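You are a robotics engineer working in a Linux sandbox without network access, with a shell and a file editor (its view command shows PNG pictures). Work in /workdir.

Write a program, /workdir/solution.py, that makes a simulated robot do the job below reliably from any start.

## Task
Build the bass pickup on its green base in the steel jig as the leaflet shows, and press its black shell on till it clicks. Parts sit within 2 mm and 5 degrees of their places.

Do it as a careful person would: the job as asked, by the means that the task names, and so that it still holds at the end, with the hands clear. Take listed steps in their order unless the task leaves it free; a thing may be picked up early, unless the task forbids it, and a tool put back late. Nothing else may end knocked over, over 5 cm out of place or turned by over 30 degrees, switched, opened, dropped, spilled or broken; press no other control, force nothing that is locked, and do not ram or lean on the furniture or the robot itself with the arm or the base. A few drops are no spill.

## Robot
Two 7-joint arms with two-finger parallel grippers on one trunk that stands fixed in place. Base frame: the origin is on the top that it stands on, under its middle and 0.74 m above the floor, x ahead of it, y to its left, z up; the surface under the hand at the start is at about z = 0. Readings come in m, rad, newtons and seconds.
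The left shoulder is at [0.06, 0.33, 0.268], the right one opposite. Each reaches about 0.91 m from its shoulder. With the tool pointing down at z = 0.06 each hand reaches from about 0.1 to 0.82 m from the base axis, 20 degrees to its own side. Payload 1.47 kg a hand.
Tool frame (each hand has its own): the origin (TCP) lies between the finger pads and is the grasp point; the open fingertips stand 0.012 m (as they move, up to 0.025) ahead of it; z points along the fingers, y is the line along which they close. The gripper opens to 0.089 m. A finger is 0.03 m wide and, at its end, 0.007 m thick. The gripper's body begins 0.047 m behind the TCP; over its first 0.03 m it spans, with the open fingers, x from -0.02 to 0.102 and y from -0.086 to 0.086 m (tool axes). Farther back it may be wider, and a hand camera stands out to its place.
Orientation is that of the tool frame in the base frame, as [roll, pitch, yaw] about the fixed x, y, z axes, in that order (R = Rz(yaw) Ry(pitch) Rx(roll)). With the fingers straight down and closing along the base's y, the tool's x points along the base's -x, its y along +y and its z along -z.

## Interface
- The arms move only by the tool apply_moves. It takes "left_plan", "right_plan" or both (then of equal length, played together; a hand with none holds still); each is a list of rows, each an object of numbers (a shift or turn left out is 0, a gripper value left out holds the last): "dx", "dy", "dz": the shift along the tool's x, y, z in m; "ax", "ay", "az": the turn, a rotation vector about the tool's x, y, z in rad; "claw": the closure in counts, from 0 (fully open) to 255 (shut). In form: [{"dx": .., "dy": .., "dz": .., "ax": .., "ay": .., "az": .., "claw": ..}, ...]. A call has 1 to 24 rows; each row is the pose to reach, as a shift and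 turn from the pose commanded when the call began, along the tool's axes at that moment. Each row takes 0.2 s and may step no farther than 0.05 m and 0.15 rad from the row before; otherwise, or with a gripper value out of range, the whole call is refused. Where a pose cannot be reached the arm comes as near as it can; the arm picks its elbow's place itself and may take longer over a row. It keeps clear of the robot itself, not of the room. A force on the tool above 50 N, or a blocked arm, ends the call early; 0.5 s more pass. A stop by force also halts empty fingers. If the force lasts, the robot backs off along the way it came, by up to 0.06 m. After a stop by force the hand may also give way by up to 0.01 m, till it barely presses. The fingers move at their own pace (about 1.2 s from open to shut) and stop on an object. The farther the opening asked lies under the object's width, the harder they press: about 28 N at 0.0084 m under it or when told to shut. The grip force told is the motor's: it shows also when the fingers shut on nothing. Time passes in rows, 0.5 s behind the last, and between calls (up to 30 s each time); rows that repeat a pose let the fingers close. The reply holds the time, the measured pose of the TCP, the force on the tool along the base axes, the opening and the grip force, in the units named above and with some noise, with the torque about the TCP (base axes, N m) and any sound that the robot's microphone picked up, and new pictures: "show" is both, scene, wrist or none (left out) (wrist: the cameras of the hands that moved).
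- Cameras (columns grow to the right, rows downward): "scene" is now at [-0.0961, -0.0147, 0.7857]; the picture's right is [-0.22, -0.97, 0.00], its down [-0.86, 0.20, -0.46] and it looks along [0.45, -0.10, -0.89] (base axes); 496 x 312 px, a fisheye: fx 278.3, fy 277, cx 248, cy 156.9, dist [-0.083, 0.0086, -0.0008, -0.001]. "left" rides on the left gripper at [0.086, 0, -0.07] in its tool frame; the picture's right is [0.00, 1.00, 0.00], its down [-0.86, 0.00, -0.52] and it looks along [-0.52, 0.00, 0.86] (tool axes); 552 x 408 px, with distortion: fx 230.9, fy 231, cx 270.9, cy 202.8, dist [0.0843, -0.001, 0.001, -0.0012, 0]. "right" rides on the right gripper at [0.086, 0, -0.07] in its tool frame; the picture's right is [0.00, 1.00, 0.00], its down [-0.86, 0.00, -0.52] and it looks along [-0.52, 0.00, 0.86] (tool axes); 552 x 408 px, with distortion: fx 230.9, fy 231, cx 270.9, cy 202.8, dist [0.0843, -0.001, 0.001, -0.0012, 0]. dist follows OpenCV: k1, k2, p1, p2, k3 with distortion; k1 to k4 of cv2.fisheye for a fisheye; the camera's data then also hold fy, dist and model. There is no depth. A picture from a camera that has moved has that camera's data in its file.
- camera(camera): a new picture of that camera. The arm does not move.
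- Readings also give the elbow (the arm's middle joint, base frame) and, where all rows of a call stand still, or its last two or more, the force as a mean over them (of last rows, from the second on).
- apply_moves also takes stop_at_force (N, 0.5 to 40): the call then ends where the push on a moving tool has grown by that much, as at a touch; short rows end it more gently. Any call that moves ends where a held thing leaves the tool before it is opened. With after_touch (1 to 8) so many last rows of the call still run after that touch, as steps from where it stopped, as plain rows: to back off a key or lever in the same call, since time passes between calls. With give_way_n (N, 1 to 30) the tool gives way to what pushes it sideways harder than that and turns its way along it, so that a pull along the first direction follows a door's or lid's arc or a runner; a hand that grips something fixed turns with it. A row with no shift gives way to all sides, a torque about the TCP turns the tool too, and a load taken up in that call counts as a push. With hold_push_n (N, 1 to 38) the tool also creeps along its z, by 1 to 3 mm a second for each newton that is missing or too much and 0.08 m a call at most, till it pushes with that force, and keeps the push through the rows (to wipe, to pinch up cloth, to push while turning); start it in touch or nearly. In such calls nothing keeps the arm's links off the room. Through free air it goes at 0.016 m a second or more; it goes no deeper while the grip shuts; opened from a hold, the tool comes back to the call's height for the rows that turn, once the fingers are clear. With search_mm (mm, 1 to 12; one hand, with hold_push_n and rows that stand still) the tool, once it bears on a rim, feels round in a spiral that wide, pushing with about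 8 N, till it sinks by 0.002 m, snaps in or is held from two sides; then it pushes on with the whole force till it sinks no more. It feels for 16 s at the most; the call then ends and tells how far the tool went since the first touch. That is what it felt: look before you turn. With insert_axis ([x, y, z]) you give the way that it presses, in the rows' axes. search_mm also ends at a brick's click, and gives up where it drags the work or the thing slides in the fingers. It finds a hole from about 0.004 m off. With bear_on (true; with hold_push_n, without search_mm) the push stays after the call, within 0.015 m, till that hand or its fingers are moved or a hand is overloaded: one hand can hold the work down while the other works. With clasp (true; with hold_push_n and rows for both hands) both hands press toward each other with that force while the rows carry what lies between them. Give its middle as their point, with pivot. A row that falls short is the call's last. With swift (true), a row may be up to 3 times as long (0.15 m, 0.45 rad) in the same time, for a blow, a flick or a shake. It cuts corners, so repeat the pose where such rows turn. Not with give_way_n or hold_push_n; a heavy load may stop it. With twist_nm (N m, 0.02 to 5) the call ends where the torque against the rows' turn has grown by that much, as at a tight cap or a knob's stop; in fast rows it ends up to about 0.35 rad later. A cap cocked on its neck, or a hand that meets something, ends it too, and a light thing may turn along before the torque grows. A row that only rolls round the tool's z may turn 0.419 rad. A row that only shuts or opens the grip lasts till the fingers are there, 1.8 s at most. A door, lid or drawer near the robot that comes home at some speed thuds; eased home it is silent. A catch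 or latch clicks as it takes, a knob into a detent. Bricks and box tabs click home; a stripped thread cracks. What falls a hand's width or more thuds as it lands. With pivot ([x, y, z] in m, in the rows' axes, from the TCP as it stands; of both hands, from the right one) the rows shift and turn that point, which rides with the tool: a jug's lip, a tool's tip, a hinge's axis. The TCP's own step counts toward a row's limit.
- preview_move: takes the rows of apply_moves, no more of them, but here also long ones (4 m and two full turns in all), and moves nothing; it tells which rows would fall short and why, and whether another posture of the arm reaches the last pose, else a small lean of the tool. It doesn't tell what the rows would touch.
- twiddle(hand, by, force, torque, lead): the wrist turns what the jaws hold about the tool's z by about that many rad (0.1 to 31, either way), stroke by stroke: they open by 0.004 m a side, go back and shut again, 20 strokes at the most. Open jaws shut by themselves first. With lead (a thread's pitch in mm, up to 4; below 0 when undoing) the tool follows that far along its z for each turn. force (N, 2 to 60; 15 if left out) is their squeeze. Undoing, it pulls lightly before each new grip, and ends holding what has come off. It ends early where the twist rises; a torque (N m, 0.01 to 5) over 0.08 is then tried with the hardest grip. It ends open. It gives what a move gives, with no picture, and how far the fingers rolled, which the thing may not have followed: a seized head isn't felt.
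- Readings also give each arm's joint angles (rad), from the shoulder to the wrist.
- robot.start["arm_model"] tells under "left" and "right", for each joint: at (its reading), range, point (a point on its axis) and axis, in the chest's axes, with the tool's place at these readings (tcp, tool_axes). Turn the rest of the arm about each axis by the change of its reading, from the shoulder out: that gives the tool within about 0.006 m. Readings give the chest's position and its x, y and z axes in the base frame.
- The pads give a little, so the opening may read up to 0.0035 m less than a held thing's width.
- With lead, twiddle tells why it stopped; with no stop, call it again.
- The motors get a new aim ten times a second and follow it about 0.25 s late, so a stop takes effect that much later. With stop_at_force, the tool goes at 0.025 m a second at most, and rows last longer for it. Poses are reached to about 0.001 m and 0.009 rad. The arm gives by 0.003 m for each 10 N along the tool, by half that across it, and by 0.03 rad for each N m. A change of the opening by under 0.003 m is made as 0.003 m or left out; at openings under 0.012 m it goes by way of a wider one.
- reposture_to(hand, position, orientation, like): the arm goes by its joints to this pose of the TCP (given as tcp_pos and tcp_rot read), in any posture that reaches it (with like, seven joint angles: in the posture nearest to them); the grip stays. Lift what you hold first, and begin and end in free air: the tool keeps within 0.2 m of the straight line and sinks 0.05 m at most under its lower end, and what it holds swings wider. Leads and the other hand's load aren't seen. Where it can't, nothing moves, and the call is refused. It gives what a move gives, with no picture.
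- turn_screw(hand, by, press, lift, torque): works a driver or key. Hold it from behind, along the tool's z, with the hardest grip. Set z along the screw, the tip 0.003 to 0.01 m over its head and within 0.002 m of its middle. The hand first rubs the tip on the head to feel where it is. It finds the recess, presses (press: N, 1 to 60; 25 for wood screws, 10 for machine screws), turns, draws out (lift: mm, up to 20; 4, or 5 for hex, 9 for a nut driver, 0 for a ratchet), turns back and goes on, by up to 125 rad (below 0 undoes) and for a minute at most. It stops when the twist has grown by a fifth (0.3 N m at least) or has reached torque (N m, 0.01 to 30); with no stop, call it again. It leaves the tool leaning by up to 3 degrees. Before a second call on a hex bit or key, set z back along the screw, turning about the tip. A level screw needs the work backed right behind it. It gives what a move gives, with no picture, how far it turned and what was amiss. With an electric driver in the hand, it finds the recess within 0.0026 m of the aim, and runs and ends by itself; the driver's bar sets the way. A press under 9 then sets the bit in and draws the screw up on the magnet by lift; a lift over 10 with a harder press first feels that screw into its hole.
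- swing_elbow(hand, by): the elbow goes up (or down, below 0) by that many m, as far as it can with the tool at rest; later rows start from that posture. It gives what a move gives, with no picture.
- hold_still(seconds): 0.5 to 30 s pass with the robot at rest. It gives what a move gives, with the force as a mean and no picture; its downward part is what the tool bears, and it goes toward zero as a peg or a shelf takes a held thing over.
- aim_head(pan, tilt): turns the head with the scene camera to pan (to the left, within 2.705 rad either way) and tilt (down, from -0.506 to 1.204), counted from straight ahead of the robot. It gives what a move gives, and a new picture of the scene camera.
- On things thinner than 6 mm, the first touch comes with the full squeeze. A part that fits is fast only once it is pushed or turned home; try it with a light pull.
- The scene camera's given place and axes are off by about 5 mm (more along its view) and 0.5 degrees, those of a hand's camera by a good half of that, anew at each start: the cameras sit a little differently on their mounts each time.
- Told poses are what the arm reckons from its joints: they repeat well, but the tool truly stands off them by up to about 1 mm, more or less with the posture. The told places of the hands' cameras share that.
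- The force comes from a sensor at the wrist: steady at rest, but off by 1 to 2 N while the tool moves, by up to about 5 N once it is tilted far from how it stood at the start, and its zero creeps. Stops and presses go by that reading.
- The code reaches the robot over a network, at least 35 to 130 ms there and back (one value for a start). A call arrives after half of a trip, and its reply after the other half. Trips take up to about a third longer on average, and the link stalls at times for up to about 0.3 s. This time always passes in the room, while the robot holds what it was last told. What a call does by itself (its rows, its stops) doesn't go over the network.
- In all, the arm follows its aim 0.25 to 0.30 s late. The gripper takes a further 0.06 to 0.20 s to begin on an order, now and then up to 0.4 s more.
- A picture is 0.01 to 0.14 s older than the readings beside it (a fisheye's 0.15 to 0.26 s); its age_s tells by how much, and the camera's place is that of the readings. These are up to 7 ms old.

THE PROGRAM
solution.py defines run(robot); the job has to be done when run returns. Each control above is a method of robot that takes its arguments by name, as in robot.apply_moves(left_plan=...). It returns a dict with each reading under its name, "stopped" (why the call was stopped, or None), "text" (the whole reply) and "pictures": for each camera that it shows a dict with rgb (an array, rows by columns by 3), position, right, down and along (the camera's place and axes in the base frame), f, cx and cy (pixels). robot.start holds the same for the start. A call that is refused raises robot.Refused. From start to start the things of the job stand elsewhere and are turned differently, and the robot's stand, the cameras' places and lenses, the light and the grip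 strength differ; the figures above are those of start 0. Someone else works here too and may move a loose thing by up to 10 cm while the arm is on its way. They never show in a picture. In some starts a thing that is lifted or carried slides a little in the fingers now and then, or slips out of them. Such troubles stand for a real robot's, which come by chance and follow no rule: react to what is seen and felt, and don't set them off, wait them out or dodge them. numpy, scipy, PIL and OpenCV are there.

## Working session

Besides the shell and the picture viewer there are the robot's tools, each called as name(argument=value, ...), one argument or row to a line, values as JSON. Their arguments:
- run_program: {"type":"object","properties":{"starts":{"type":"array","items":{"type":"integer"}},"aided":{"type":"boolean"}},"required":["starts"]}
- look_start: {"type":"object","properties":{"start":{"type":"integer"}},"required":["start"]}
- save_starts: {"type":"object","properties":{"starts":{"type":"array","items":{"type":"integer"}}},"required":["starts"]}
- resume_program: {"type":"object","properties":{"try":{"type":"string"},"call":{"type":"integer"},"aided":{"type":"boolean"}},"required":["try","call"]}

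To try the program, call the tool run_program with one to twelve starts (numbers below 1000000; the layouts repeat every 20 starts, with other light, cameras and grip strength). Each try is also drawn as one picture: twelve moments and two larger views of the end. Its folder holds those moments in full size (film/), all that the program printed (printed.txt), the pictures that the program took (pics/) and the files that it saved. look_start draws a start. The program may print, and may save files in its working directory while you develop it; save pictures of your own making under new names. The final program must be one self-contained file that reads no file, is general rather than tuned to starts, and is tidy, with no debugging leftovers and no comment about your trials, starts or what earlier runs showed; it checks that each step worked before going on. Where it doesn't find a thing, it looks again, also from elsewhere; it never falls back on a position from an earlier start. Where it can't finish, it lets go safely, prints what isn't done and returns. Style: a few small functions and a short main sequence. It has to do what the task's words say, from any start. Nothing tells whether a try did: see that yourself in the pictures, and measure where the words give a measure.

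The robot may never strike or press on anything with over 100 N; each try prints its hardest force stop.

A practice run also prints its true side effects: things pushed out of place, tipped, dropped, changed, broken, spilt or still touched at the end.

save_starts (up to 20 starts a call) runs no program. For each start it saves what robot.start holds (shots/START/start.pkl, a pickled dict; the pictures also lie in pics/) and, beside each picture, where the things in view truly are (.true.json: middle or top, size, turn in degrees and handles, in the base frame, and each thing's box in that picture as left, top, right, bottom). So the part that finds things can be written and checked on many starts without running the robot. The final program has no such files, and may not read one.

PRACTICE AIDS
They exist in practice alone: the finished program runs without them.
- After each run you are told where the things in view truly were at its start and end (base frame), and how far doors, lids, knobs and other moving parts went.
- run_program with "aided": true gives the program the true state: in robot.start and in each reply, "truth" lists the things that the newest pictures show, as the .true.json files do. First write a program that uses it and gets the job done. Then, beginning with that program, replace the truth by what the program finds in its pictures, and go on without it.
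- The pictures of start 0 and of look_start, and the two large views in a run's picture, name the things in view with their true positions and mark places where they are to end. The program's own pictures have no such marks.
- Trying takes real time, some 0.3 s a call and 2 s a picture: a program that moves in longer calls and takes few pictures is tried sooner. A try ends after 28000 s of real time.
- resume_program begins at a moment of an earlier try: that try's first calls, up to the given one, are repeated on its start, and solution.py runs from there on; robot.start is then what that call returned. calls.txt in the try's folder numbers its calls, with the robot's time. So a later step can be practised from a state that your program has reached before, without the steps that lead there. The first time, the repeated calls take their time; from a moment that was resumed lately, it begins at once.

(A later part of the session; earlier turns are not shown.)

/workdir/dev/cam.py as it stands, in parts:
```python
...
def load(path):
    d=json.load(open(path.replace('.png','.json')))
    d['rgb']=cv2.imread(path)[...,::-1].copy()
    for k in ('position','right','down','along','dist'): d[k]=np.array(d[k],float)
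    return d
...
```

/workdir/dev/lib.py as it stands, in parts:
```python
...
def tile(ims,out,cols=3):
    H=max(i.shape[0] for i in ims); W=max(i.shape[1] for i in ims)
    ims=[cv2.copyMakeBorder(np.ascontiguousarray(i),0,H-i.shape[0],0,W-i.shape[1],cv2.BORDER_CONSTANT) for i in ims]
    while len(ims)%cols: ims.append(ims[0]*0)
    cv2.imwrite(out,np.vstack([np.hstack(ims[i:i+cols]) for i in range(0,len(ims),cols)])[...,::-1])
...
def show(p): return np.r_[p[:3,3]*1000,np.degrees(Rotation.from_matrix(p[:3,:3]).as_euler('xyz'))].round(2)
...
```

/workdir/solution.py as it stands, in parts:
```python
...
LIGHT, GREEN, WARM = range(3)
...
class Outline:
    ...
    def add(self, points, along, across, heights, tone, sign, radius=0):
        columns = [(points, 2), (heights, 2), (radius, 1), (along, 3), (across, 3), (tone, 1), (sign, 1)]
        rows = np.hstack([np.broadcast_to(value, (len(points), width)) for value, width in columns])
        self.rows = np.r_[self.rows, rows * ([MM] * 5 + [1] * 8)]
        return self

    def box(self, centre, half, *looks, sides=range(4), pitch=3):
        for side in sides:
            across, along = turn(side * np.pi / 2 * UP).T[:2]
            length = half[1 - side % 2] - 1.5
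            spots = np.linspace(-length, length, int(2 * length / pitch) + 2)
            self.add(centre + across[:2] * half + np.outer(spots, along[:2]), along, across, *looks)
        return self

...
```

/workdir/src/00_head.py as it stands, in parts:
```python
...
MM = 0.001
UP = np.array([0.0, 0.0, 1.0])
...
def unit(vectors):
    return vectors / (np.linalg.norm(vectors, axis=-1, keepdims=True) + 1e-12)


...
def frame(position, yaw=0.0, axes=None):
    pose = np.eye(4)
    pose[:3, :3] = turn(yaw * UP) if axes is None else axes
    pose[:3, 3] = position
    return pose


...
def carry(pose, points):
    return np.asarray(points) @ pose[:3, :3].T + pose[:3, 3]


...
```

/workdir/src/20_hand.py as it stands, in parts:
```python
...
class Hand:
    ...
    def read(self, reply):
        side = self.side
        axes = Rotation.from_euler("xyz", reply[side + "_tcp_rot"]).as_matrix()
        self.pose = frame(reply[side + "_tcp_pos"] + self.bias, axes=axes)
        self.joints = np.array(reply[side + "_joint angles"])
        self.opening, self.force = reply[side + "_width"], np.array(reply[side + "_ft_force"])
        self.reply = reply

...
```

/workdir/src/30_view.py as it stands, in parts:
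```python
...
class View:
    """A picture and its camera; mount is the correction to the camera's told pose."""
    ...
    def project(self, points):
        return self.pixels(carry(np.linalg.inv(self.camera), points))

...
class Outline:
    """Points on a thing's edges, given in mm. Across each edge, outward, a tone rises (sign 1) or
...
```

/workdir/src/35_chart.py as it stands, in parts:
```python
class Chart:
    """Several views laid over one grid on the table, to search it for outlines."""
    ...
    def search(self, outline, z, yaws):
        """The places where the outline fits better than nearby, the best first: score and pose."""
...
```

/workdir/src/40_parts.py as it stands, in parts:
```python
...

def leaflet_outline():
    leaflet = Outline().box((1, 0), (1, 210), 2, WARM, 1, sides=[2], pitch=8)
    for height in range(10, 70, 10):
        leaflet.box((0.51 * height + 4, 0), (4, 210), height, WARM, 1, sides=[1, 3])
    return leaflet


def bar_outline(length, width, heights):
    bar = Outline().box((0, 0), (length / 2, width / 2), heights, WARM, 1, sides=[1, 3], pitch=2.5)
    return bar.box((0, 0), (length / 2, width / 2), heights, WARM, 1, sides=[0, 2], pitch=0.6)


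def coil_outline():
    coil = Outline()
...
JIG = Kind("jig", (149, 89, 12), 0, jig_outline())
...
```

```bash
cd /workdir/dev; cat > t7.py <<'E'
from lib import *
P=[(pickle.load(open('/workdir/shots/%d/start.pkl'%s,'rb'))['pictures']['scene'],[t for f in glob.glob('/workdir/shots/%d/pics/*.true.json'%s) for t in json.load(open(f))['things']]) for s in range(20)]
for f in sorted(glob.glob('/workdir/runs/*/data.pkl')):
    D=pickle.load(open(f,'rb')); P.append((D['scene'][1],D['truth'])); P.append((D['scene'][0],D['truth']))
def lo(tone,sign,sides):
    leaflet = Outline().box((1, 0), (1, 210), 2, tone, sign, sides=[2], pitch=5)
    if sides:
      for height in range(10, 70, 10):
        leaflet.box((0.51 * height + 4, 0), (4, 210), height, tone, sign, sides=[1, 3])
    return leaflet
for i,(pic,T) in enumerate(P):
    v=View(pic); C=Chart([v],(0.05,-0.35),(0.45,0.35),0.003)
    R=C.search(JIG.outline,0,np.radians(np.arange(-120,-60,3))); jig=R[0][1]; jx,jy=jig[:2,3]
    C=Chart([v],(jx+0.13,jy-0.36),(jx+0.36,jy+0.36),0.003)
    lf=[t for t in T if t['name']=='leaflet']
    tj=[t for t in T if 'jig' in t['name'] or 'pickup base' in t['name']]
    out='%d'%i
    if lf:
        t=min(lf,key=lambda t:abs(t['centre'][1]-jy)); tr=frame([*t['centre'][:2],0],np.radians(t['yaw']+90))@frame([-0.0965,0,0])
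    for o in (lo(WARM,1,1),):
        R=C.search(o,0,np.radians(np.arange(-15,15.1,1)))
        for s,p in R[:3]:
            out+='  %.2f %s'%(s,show(np.linalg.inv(tr)@p)[[0,1,5]].round() if lf else (p[:2,3]-jig[:2,3]).round(3))
    print(out)
E
python t7.py
```

```text
0  0.41 [ 2.  1. -0.]  0.30 [ 4. 25. -0.]  0.27 [ 3. 46. -0.]
1  0.26 [0.238 0.039]  0.21 [ 0.151 -0.093]  0.21 [ 0.163 -0.06 ]
2  0.27 [10.  1.  0.]  0.20 [-14.   9.  -8.]  0.19 [10. 22.  0.]
3  0.28 [7. 2. 0.]  0.21 [ 8. 29.  0.]  0.21 [  7. -70.   0.]
4  0.22 [ 8.  3. -0.]  0.18 [-51. -74. -10.]  0.17 [ -67. -320.   -0.]
5  0.29 [12. -1. -0.]  0.23 [13. 20. -0.]  0.22 [ 14. -73.  -0.]
6  0.20 [-19.  18.  -5.]  0.20 [-66. -23.  12.]  0.19 [-23. -61.  -5.]
7  0.21 [-0.  8. -1.]  0.19 [ -72. -250.    3.]  0.18 [ -80. -115.    2.]
8  0.19 [ -81. -306.    1.]  0.18 [ -84. -138.    0.]  0.18 [1. 2. 0.]
9  0.17 [ -56. -270.    4.]  0.17 [ -57. -241.    3.]  0.17 [ -50. -372.    4.]
10  0.25 [  15. -166.   -2.]  0.25 [ 16. -93.  -2.]  0.24 [  17. -135.   -2.]
11  0.31 [ 9.  6. -0.]  0.22 [10. 30. -0.]  0.21 [ 7. 51. -0.]
12  0.21 [-7. -1. -1.]  0.19 [-69.   3.  -9.]  0.19 [ -84. -147.   -1.]
13  0.25 [ -79. -112.    1.]  0.24 [  5. -11.  -0.]  0.22 [-74. -88.  -1.]
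14  0.27 [10. -2. -1.]  0.21 [10. 19. -1.]  0.20 [-80. -50.   6.]
15  0.19 [ -31. -165.    4.]  0.19 [ -28. -225.    3.]  0.19 [ -25. -282.    3.]
16  0.24 [ -85. -120.    0.]  0.21 [-85.   0.   0.]  0.21 [-9. 18.  0.]
17  0.26 [ -22. -137.   -6.]  0.25 [ -24. -164.   -7.]  0.24 [-6. -2.  0.]
18  0.27 [-9.  5.  0.]  0.19 [ -74. -186.    7.]  0.19 [-7. 29.  0.]
19  0.20 [ -80. -197.    0.]  0.20 [-98. -14.   7.]  0.20 [ -76. -302.    1.]
20  0.26 [ -70. -110.   -0.]  0.23 [ -71. -128.   -0.]  0.19 [ -68. -188.   -3.]
21  0.26 [ -73. -110.   -1.]  0.23 [ 9. -5. -0.]  0.22 [ -73. -143.    1.]
22  0.21 [-4.  1.  0.]  0.20 [-100.  -17.    7.]  0.19 [ -82. -203.   -1.]
23  0.20 [-98. -32.   6.]  0.20 [ -82. -200.   -1.]  0.19 [ -86. -293.   -2.]
24  0.25 [15. -1. -0.]  0.20 [16. 23. -0.]  0.20 [ -53. -137.    2.]
25  0.27 [16.  2. -0.]  0.22 [16. 26. -0.]  0.22 [ 14. -70.  -0.]
```

```bash
cd /workdir/dev; cat > t8.py <<'E'
from lib import *
ims=[]
for s in (0,6,9,10,15,19):
    pic=pickle.load(open('/workdir/shots/%d/start.pkl'%s,'rb'))['pictures']['scene']
    ims.append(cv2.resize(pic['rgb'][:200,90:400],None,fx=2,fy=2,interpolation=cv2.INTER_CUBIC))
tile(ims,'/workdir/tmp/a.png',3)
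E
python t8.py
```

```text
(no output)
```

View /workdir/tmp/a.png

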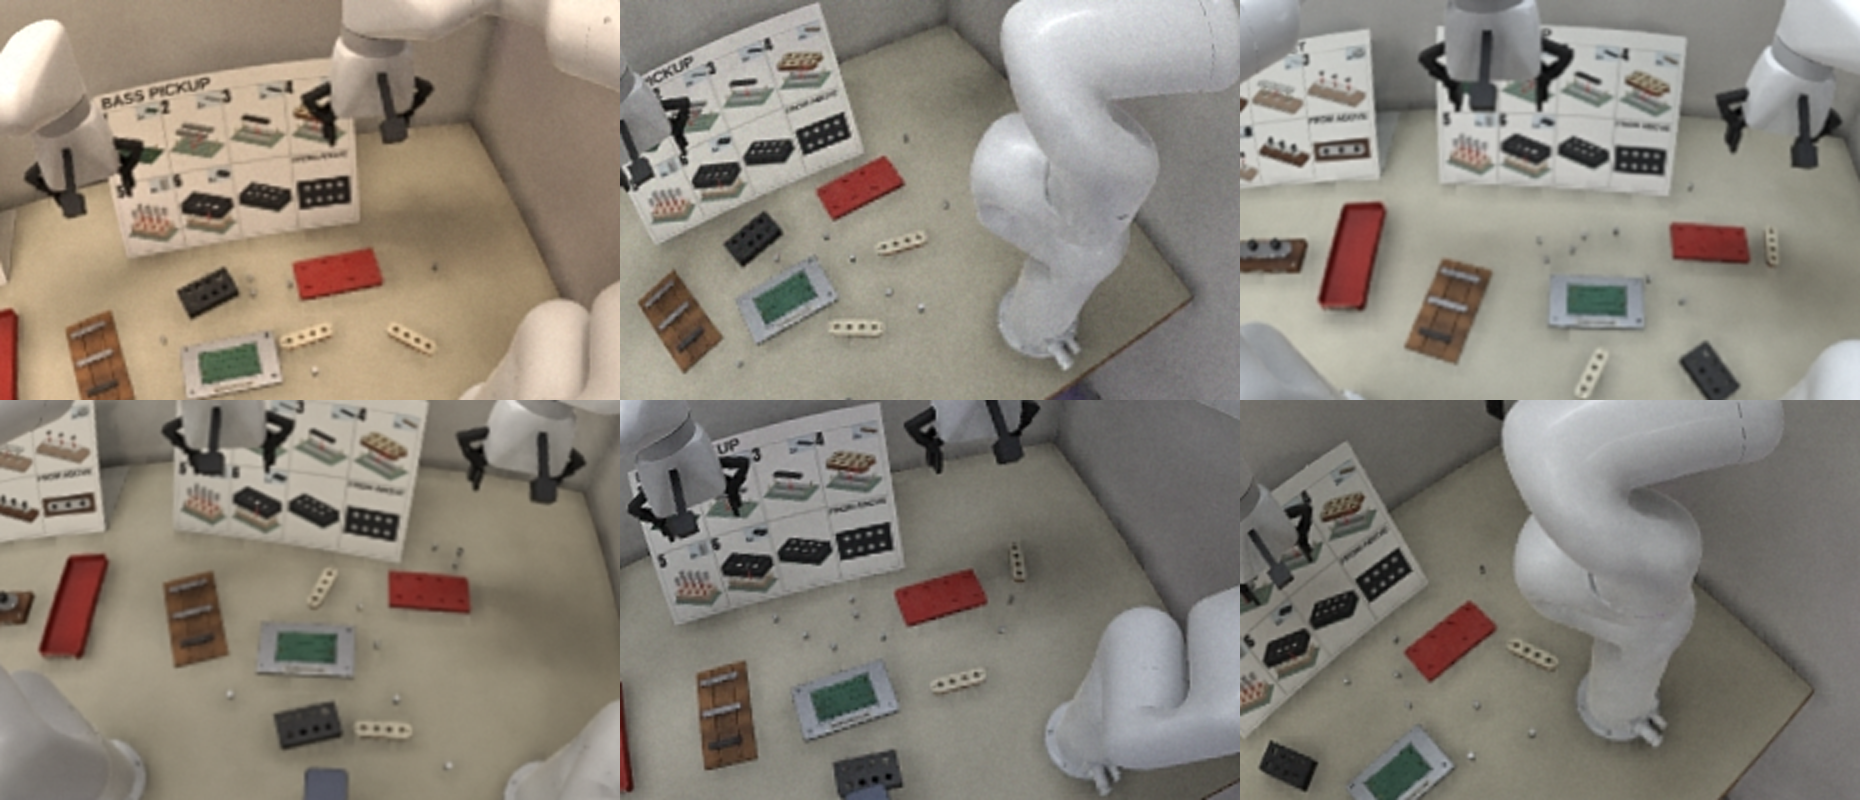

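```bash
cd /workdir/dev; cat > t8.py <<'E'
from lib import *
ims=[]
for f in sorted(glob.glob('/workdir/runs/*/data.pkl')):
    D=pickle.load(open(f,'rb')); v=View(D['scene'][1]); jy=D['left']['jig'][1,3]
    t=min([t for t in D['truth'] if t['name']=='leaflet'],key=lambda t:abs(t['centre'][1]-jy)); tr=frame([*t['centre'][:2],0],np.radians(t['yaw']+90))@frame([-0.0965,0,0])
    Y,H=np.meshgrid(np.arange(230,-230,-0.5),np.arange(280,-20,-0.5))
    uv=v.project(carry(tr,np.stack([0.51*H,Y,H],-1)*MM)).astype(np.float32)
    im=cv2.remap(v.rgb,uv[...,0],uv[...,1],cv2.INTER_CUBIC)
    for y in range(-200,201,50): cv2.line(im,((230-y)*2,0),((230-y)*2,599),(0,0,255),1); cv2.putText(im,str(y),((230-y)*2+2,12),0,.45,(255,0,0))
    for h in range(0,280,50): cv2.line(im,(0,(280-h)*2),(919,(280-h)*2),(0,0,255),1); cv2.putText(im,str(h),(0,(280-h)*2-2),0,.45,(255,0,0))
    ims.append(im)
tile(ims[:2],'/workdir/tmp/a.png',2)
E
python t8.py
```

```text
(no output)
```

View /workdir/tmp/a.png

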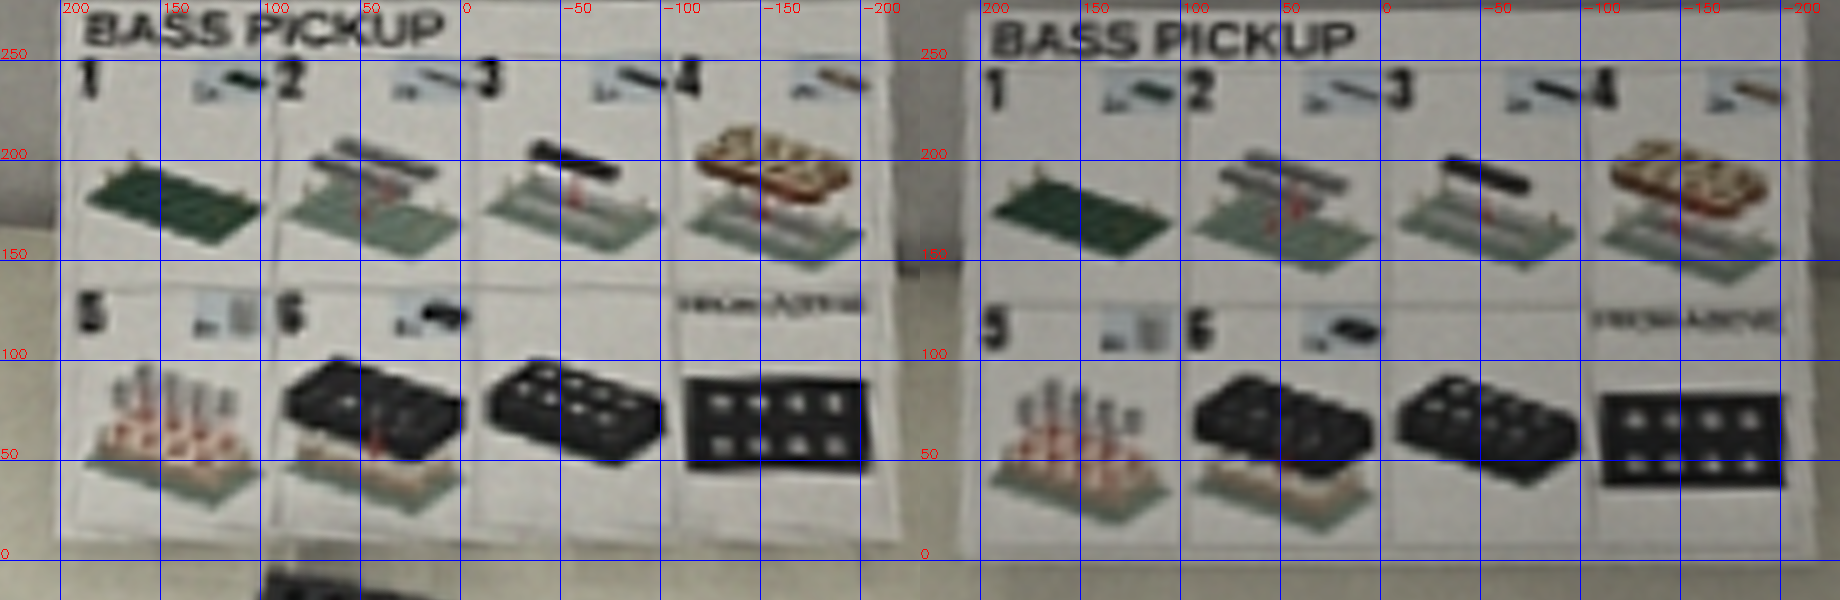

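```bash
cd /workdir; python - <<'E'
import re
p='src/40_parts.py'; s=open(p).read()
a=s.index('def leaflet_outline'); b=s.index('def bar_outline')
s=s[:a]+'''def leaflet_outline():
    """The leaning card's lower edge and the black drawings of its lower row, by side and height."""
    leaflet = Outline().box((1, 0), (1, 210), 2, WARM, 1, sides=[2], pitch=16)
    shell = np.array([(40, 62), (33, 83), (13, 92), (-48, 70), (-46, 57), (-24, 38)])
    for corners in (shell + (52, 2), shell - (50, 0), np.array([(-110, 37), (-110, 83), (-202, 83), (-202, 37)])):
        for a, b in zip(corners, np.roll(corners, -1, 0)):
            side, height = np.linspace(a, b, 3 + int(np.hypot(*(b - a)) / 8))[1:-1].T
            along = unit(np.array([1.4 * (b - a)[1], (b - a)[0], 0]))
            leaflet.add(np.c_[0.51 * height, side], along, np.cross(UP, along), height[:, None].round(-1), LIGHT, 1)
    return leaflet


'''+s[b:]
open(p,'w').write(s)
E
cd dev; sed -i 's/for o in (lo(WARM,1,1),):/for o in (leaflet_outline(),):/' t7.py; time python t7.py
```

```text
0  0.63 [ 5.  7. -0.]  0.34 [  6. 109.  -0.]  0.32 [  4. -95.  -0.]
1  0.55 [0.238 0.042]  0.31 [0.238 0.144]  0.28 [ 0.244 -0.063]
2  0.59 [10.  4.  1.]  0.30 [ 10. 106.   3.]  0.29 [-13.  -3.   9.]
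3  0.61 [7. 5. 1.]  0.33 [  7. 111.   1.]  0.32 [-14.   0.   9.]
4  0.55 [ 8.  9. -0.]  0.31 [  6. 111.   1.]  0.28 [-16.   3.   9.]
5  0.62 [13.  2.  1.]  0.34 [ 14. 107.   1.]  0.30 [  14. -100.   -0.]
6  0.55 [-4. 20. -0.]  0.30 [-12. -75.  -7.]  0.30 [ -6. 119.   2.]
7  0.55 [-3. 11. -0.]  0.30 [  0. 113.   1.]  0.29 [-24.   6.   8.]
8  0.54 [-1.  8.  1.]  0.27 [ -6. -91.  -3.]  0.27 [  1. 110.   1.]
9  0.53 [ 3. 14. -1.]  0.28 [  6. 113.   2.]  0.26 [  1. -88.  -1.]
10  0.56 [19.  2. -0.]  0.30 [ 14. -99.  -3.]  0.29 [ 22. 103.  -0.]
11  0.59 [ 9.  9. -0.]  0.30 [-15.   4.   8.]  0.30 [  9. 111.  -0.]
12  0.53 [-6.  2. -0.]  0.29 [ -5. 104.   1.]  0.28 [-31.  -1.   9.]
13  0.60 [ 6. -5. -0.]  0.33 [ 5. 94.  3.]  0.29 [  -3. -104.   -5.]
14  0.57 [10.  1. -1.]  0.31 [ 12. 103.   0.]  0.29 [-14.  -8.   9.]
15  0.58 [10. 20. -0.]  0.31 [  9. 119.   2.]  0.29 [-11.  15.   8.]
16  0.49 [-9. 21.  1.]  0.29 [ -9. 120.   2.]  0.26 [-33.  13.  10.]
17  0.60 [-6.  1.  0.]  0.34 [-12. -95.  -5.]  0.32 [ -6. 103.   2.]
18  0.57 [-6. 11.  0.]  0.30 [ -6. 110.   2.]  0.30 [ -8. -91.   1.]
19  0.59 [2. 4. 0.]  0.33 [ -2. 106.   2.]  0.30 [-22.  -2.  10.]
20  0.59 [12. -6. -0.]  0.33 [ 8. 94.  3.]  0.28 [   3. -104.   -5.]
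21  0.59 [12. -6. -0.]  0.33 [ 8. 94.  3.]  0.28 [   3. -101.   -5.]
22  0.61 [-2. -2.  1.]  0.35 [ -2. 100.   2.]  0.30 [ -8. -98.  -6.]
23  0.60 [-2.  1.  0.]  0.35 [ -2. 103.   2.]  0.30 [ -8. -98.  -6.]
24  0.61 [16.  5.  1.]  0.34 [ 17. 110.   1.]  0.29 [-6. -0.  9.]
25  0.62 [16.  8. -0.]  0.34 [ 14. 110.   1.]  0.29 [  8. -90.  -4.]
real	0m7.950s
user	0m7.840s
sys	0m0.255s
```

```bash
cd /workdir; ls runs/009_start0/pics | grep png | wc -l; grep -n "camera" runs/009_start0/calls.txt | head -70 | cut -c1-70 | tr '\n' ';' ; echo; ls runs/009_start0/pics | grep png | head -80 | tr '\n' ' '; cat dev/crop.py; cat dev/cam.py | head -30
```

```text
144
3:3 9.5 s camera;5:5 12.2 s camera;7:7 14.9 s camera;9:9 16.0 s camera;14:14 25.7 s camera;16:16 28.4 s camera;18:18 31.1 s camera;20:20 32.2 s camera;22:22 36.6 s camera;25:25 39.8 s camera;28:28 42.5 s camera;30:30 44.0 s camera;33:33 49.5 s camera;35:35 50.8 s camera;37:37 52.1 s camera;39:39 60.6 s camera;42:42 63.4 s camera;45:45 69.0 s camera;47:47 71.1 s camera;49:49 73.2 s camera;52:52 76.5 s camera;55:55 79.0 s camera;57:57 80.5 s camera;60:60 83.9 s camera;62:62 85.2 s camera;64:64 86.8 s camera;66:66 95.2 s camera;69:69 97.9 s camera;72:72 103.5 s camera;74:74 105.6 s camera;76:76 111.1 s camera;79:79 114.4 s camera;82:82 116.9 s camera;84:84 118.2 s camera;87:87 124.2 s camera;89:89 125.5 s camera;91:91 126.4 s camera;94:94 128.9 s camera;97:97 134.6 s camera;99:99 136.7 s camera;101:101 138.2 s camera;104:104 141.4 s camera;107:107 144.0 s camera;109:109 145.5 s camera;112:112 148.5 s camera;114:114 149.7 s camera;116:116 152.5 s camera;118:118 162.6 s camera;121:121 165.1 s camera;124:124 169.6 s camera;126:126 171.5 s camera;129:129 177.6 s camera;132:132 180.1 s camera;134:134 181.4 s camera;137:137 187.0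 s camera;139:139 188.1 s camera;141:141 190.0 s camera;144:144 192.3 s camera;147:147 196.8 s camera;149:149 198.7 s camera;151:151 201.5 s camera;154:154 204.7 s camera;157:157 207.3 s camera;159:159 208.8 s camera;162:162 212.2 s camera;164:164 213.3 s camera;166:166 215.0 s camera;169:169 217.9 s camera;171:171 220.4 s camera;174:174 223.6 s camera;
000_left.png 000_right.png 000_scene.png 004_right.png 006_right.png 009_right.png 011_right.png 017_left.png 020_left.png 022_left.png 024_left.png 027_left.png 030_left.png 034_left.png 036_left.png 040_left.png 042_left.png 044_left.png 047_left.png 050_left.png 054_left.png 056_left.png 058_left.png 062_left.png 065_left.png 068_left.png 071_left.png 073_left.png 076_left.png 079_left.png 082_left.png 086_left.png 088_left.png 091_left.png 094_left.png 097_left.png 100_left.png 104_left.png 106_left.png 108_left.png 111_left.png 115_left.png 117_left.png 120_left.png 123_left.png 126_left.png 129_left.png 132_left.png 134_left.png 136_left.png 139_left.png 142_left.png 145_left.png 148_left.png 152_left.png 155_left.png 158_left.png 161_left.png 163_left.png 165_left.png 169_left.png 172_left.png 174_left.png 177_left.png 180_left.png 183_left.png 185_left.png 189_left.png 191_left.png 193_left.png 196_left.png 198_left.png 202_left.png 205_left.png 207_left.png 210_left.png 212_left.png 214_left.png 218_left.png 223_right.png import sys,cv2,numpy as np
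# crop.py out cols scale x0 y0 x1 y1 files (after 180 deg rotation)
out,cols,S=sys.argv[1],int(sys.argv[2]),float(sys.argv[3]); x0,y0,x1,y1=map(int,sys.argv[4:8]); ims=[]
for f in sys.argv[8:]:
    im=cv2.imread(f)[::-1,::-1][y0:y1,x0:x1]
    im=cv2.resize((255*(im/255.)**0.75).astype(np.uint8),None,fx=S,fy=S,interpolation=cv2.INTER_CUBIC)
    cv2.putText(im,f.split('/')[-1][:-4],(5,16),0,0.5,(0,255,255),1); ims.append(im)
while len(ims)%cols: ims.append(ims[0]*0)
cv2.imwrite(out,np.vstack([np.hstack(ims[i:i+cols]) for i in range(0,len(ims),cols)]))
import numpy as np, cv2, json
def load(path):
    d=json.load(open(path.replace('.png','.json')))
    d['rgb']=cv2.imread(path)[...,::-1].copy()
    for k in ('position','right','down','along','dist'): d[k]=np.array(d[k],float)
    return d
def proj(c,P):
    P=np.asarray(P,float)
    v=(P-c['position'])@np.array([c['right'],c['down'],c['along']]).T
    k=c['dist']
    if c['model']=='fisheye':
        r=np.hypot(v[...,0],v[...,1])+1e-12; t=np.arctan2(r,v[...,2]); t2=t*t
        s=t*(1+t2*(k[0]+t2*(k[1]+t2*(k[2]+t2*k[3]))))/r
        x,y=v[...,0]*s,v[...,1]*s
    else:
        z=np.maximum(v[...,2],1e-4)
        a,b=v[...,0]/z,v[...,1]/z; r2=a*a+b*b
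        s=1+r2*(k[0]+r2*(k[1]+r2*k[4]))
        x=a*s+2*k[2]*a*b+k[3]*(r2+2*a*a); y=b*s+k[2]*(r2+2*b*b)+2*k[3]*a*b
        bad=(r2>3)|(v[...,2]<1e-3); x=np.where(bad,-9,x)
    return np.stack([c['f']*x+c['cx'],c['fy']*y+c['cy']],-1)
def ray(c,uv):
    uv=np.asarray(uv,float).reshape(-1,1,2)
    K=np.array([[c['f'],0,c['cx']],[0,c['fy'],c['cy']],[0,0,1]])
    n=cv2.fisheye.undistortPoints(uv,K,c['dist']) if c['model']=='fisheye' else cv2.undistortPointsIter(uv,K,c['dist'],None,None,(3,30,1e-9))
    n=n.reshape(-1,2)
    return n[:,:1]*c['right']+n[:,1:]*c['down']+c['along']
def hit(c,uv,z):
    r=ray(c,uv); return c['position']+r*((z-c['position'][2])/r[:,2:])
def top(c,x0,x1,y0,y1,z,res):
```

```bash
cd /workdir/runs/009_start0/pics; python ../../../dev/crop.py /workdir/tmp/a.png 4 1.7 150 90 410 340 036_left.png 040_left.png 042_left.png 054_left.png 104_left.png 106_left.png 115_left.png 123_left.png 134_left.png 136_left.png 148_left.png 169_left.png; ls | grep png | tail -64 | tr '\n' ' '
```

```text
227_right.png 230_right.png 232_right.png 235_right.png 237_right.png 239_right.png 242_right.png 245_right.png 248_right.png 251_right.png 253_right.png 256_right.png 258_right.png 261_right.png 263_right.png 265_right.png 267_right.png 270_right.png 272_right.png 275_right.png 279_right.png 281_right.png 284_right.png 286_right.png 288_right.png 291_right.png 294_right.png 297_right.png 300_right.png 302_right.png 305_right.png 307_right.png 309_right.png 312_right.png 315_right.png 318_right.png 321_right.png 323_right.png 327_right.png 329_right.png 331_right.png 334_right.png 338_right.png 341_right.png 343_right.png 346_right.png 348_right.png 350_right.png 352_right.png 354_right.png 357_right.png 361_right.png 363_right.png 365_right.png 368_right.png 371_right.png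 373_right.png 377_right.png 379_right.png 381_right.png 383_right.png 386_right.png 389_right.png 392_right.png 
```

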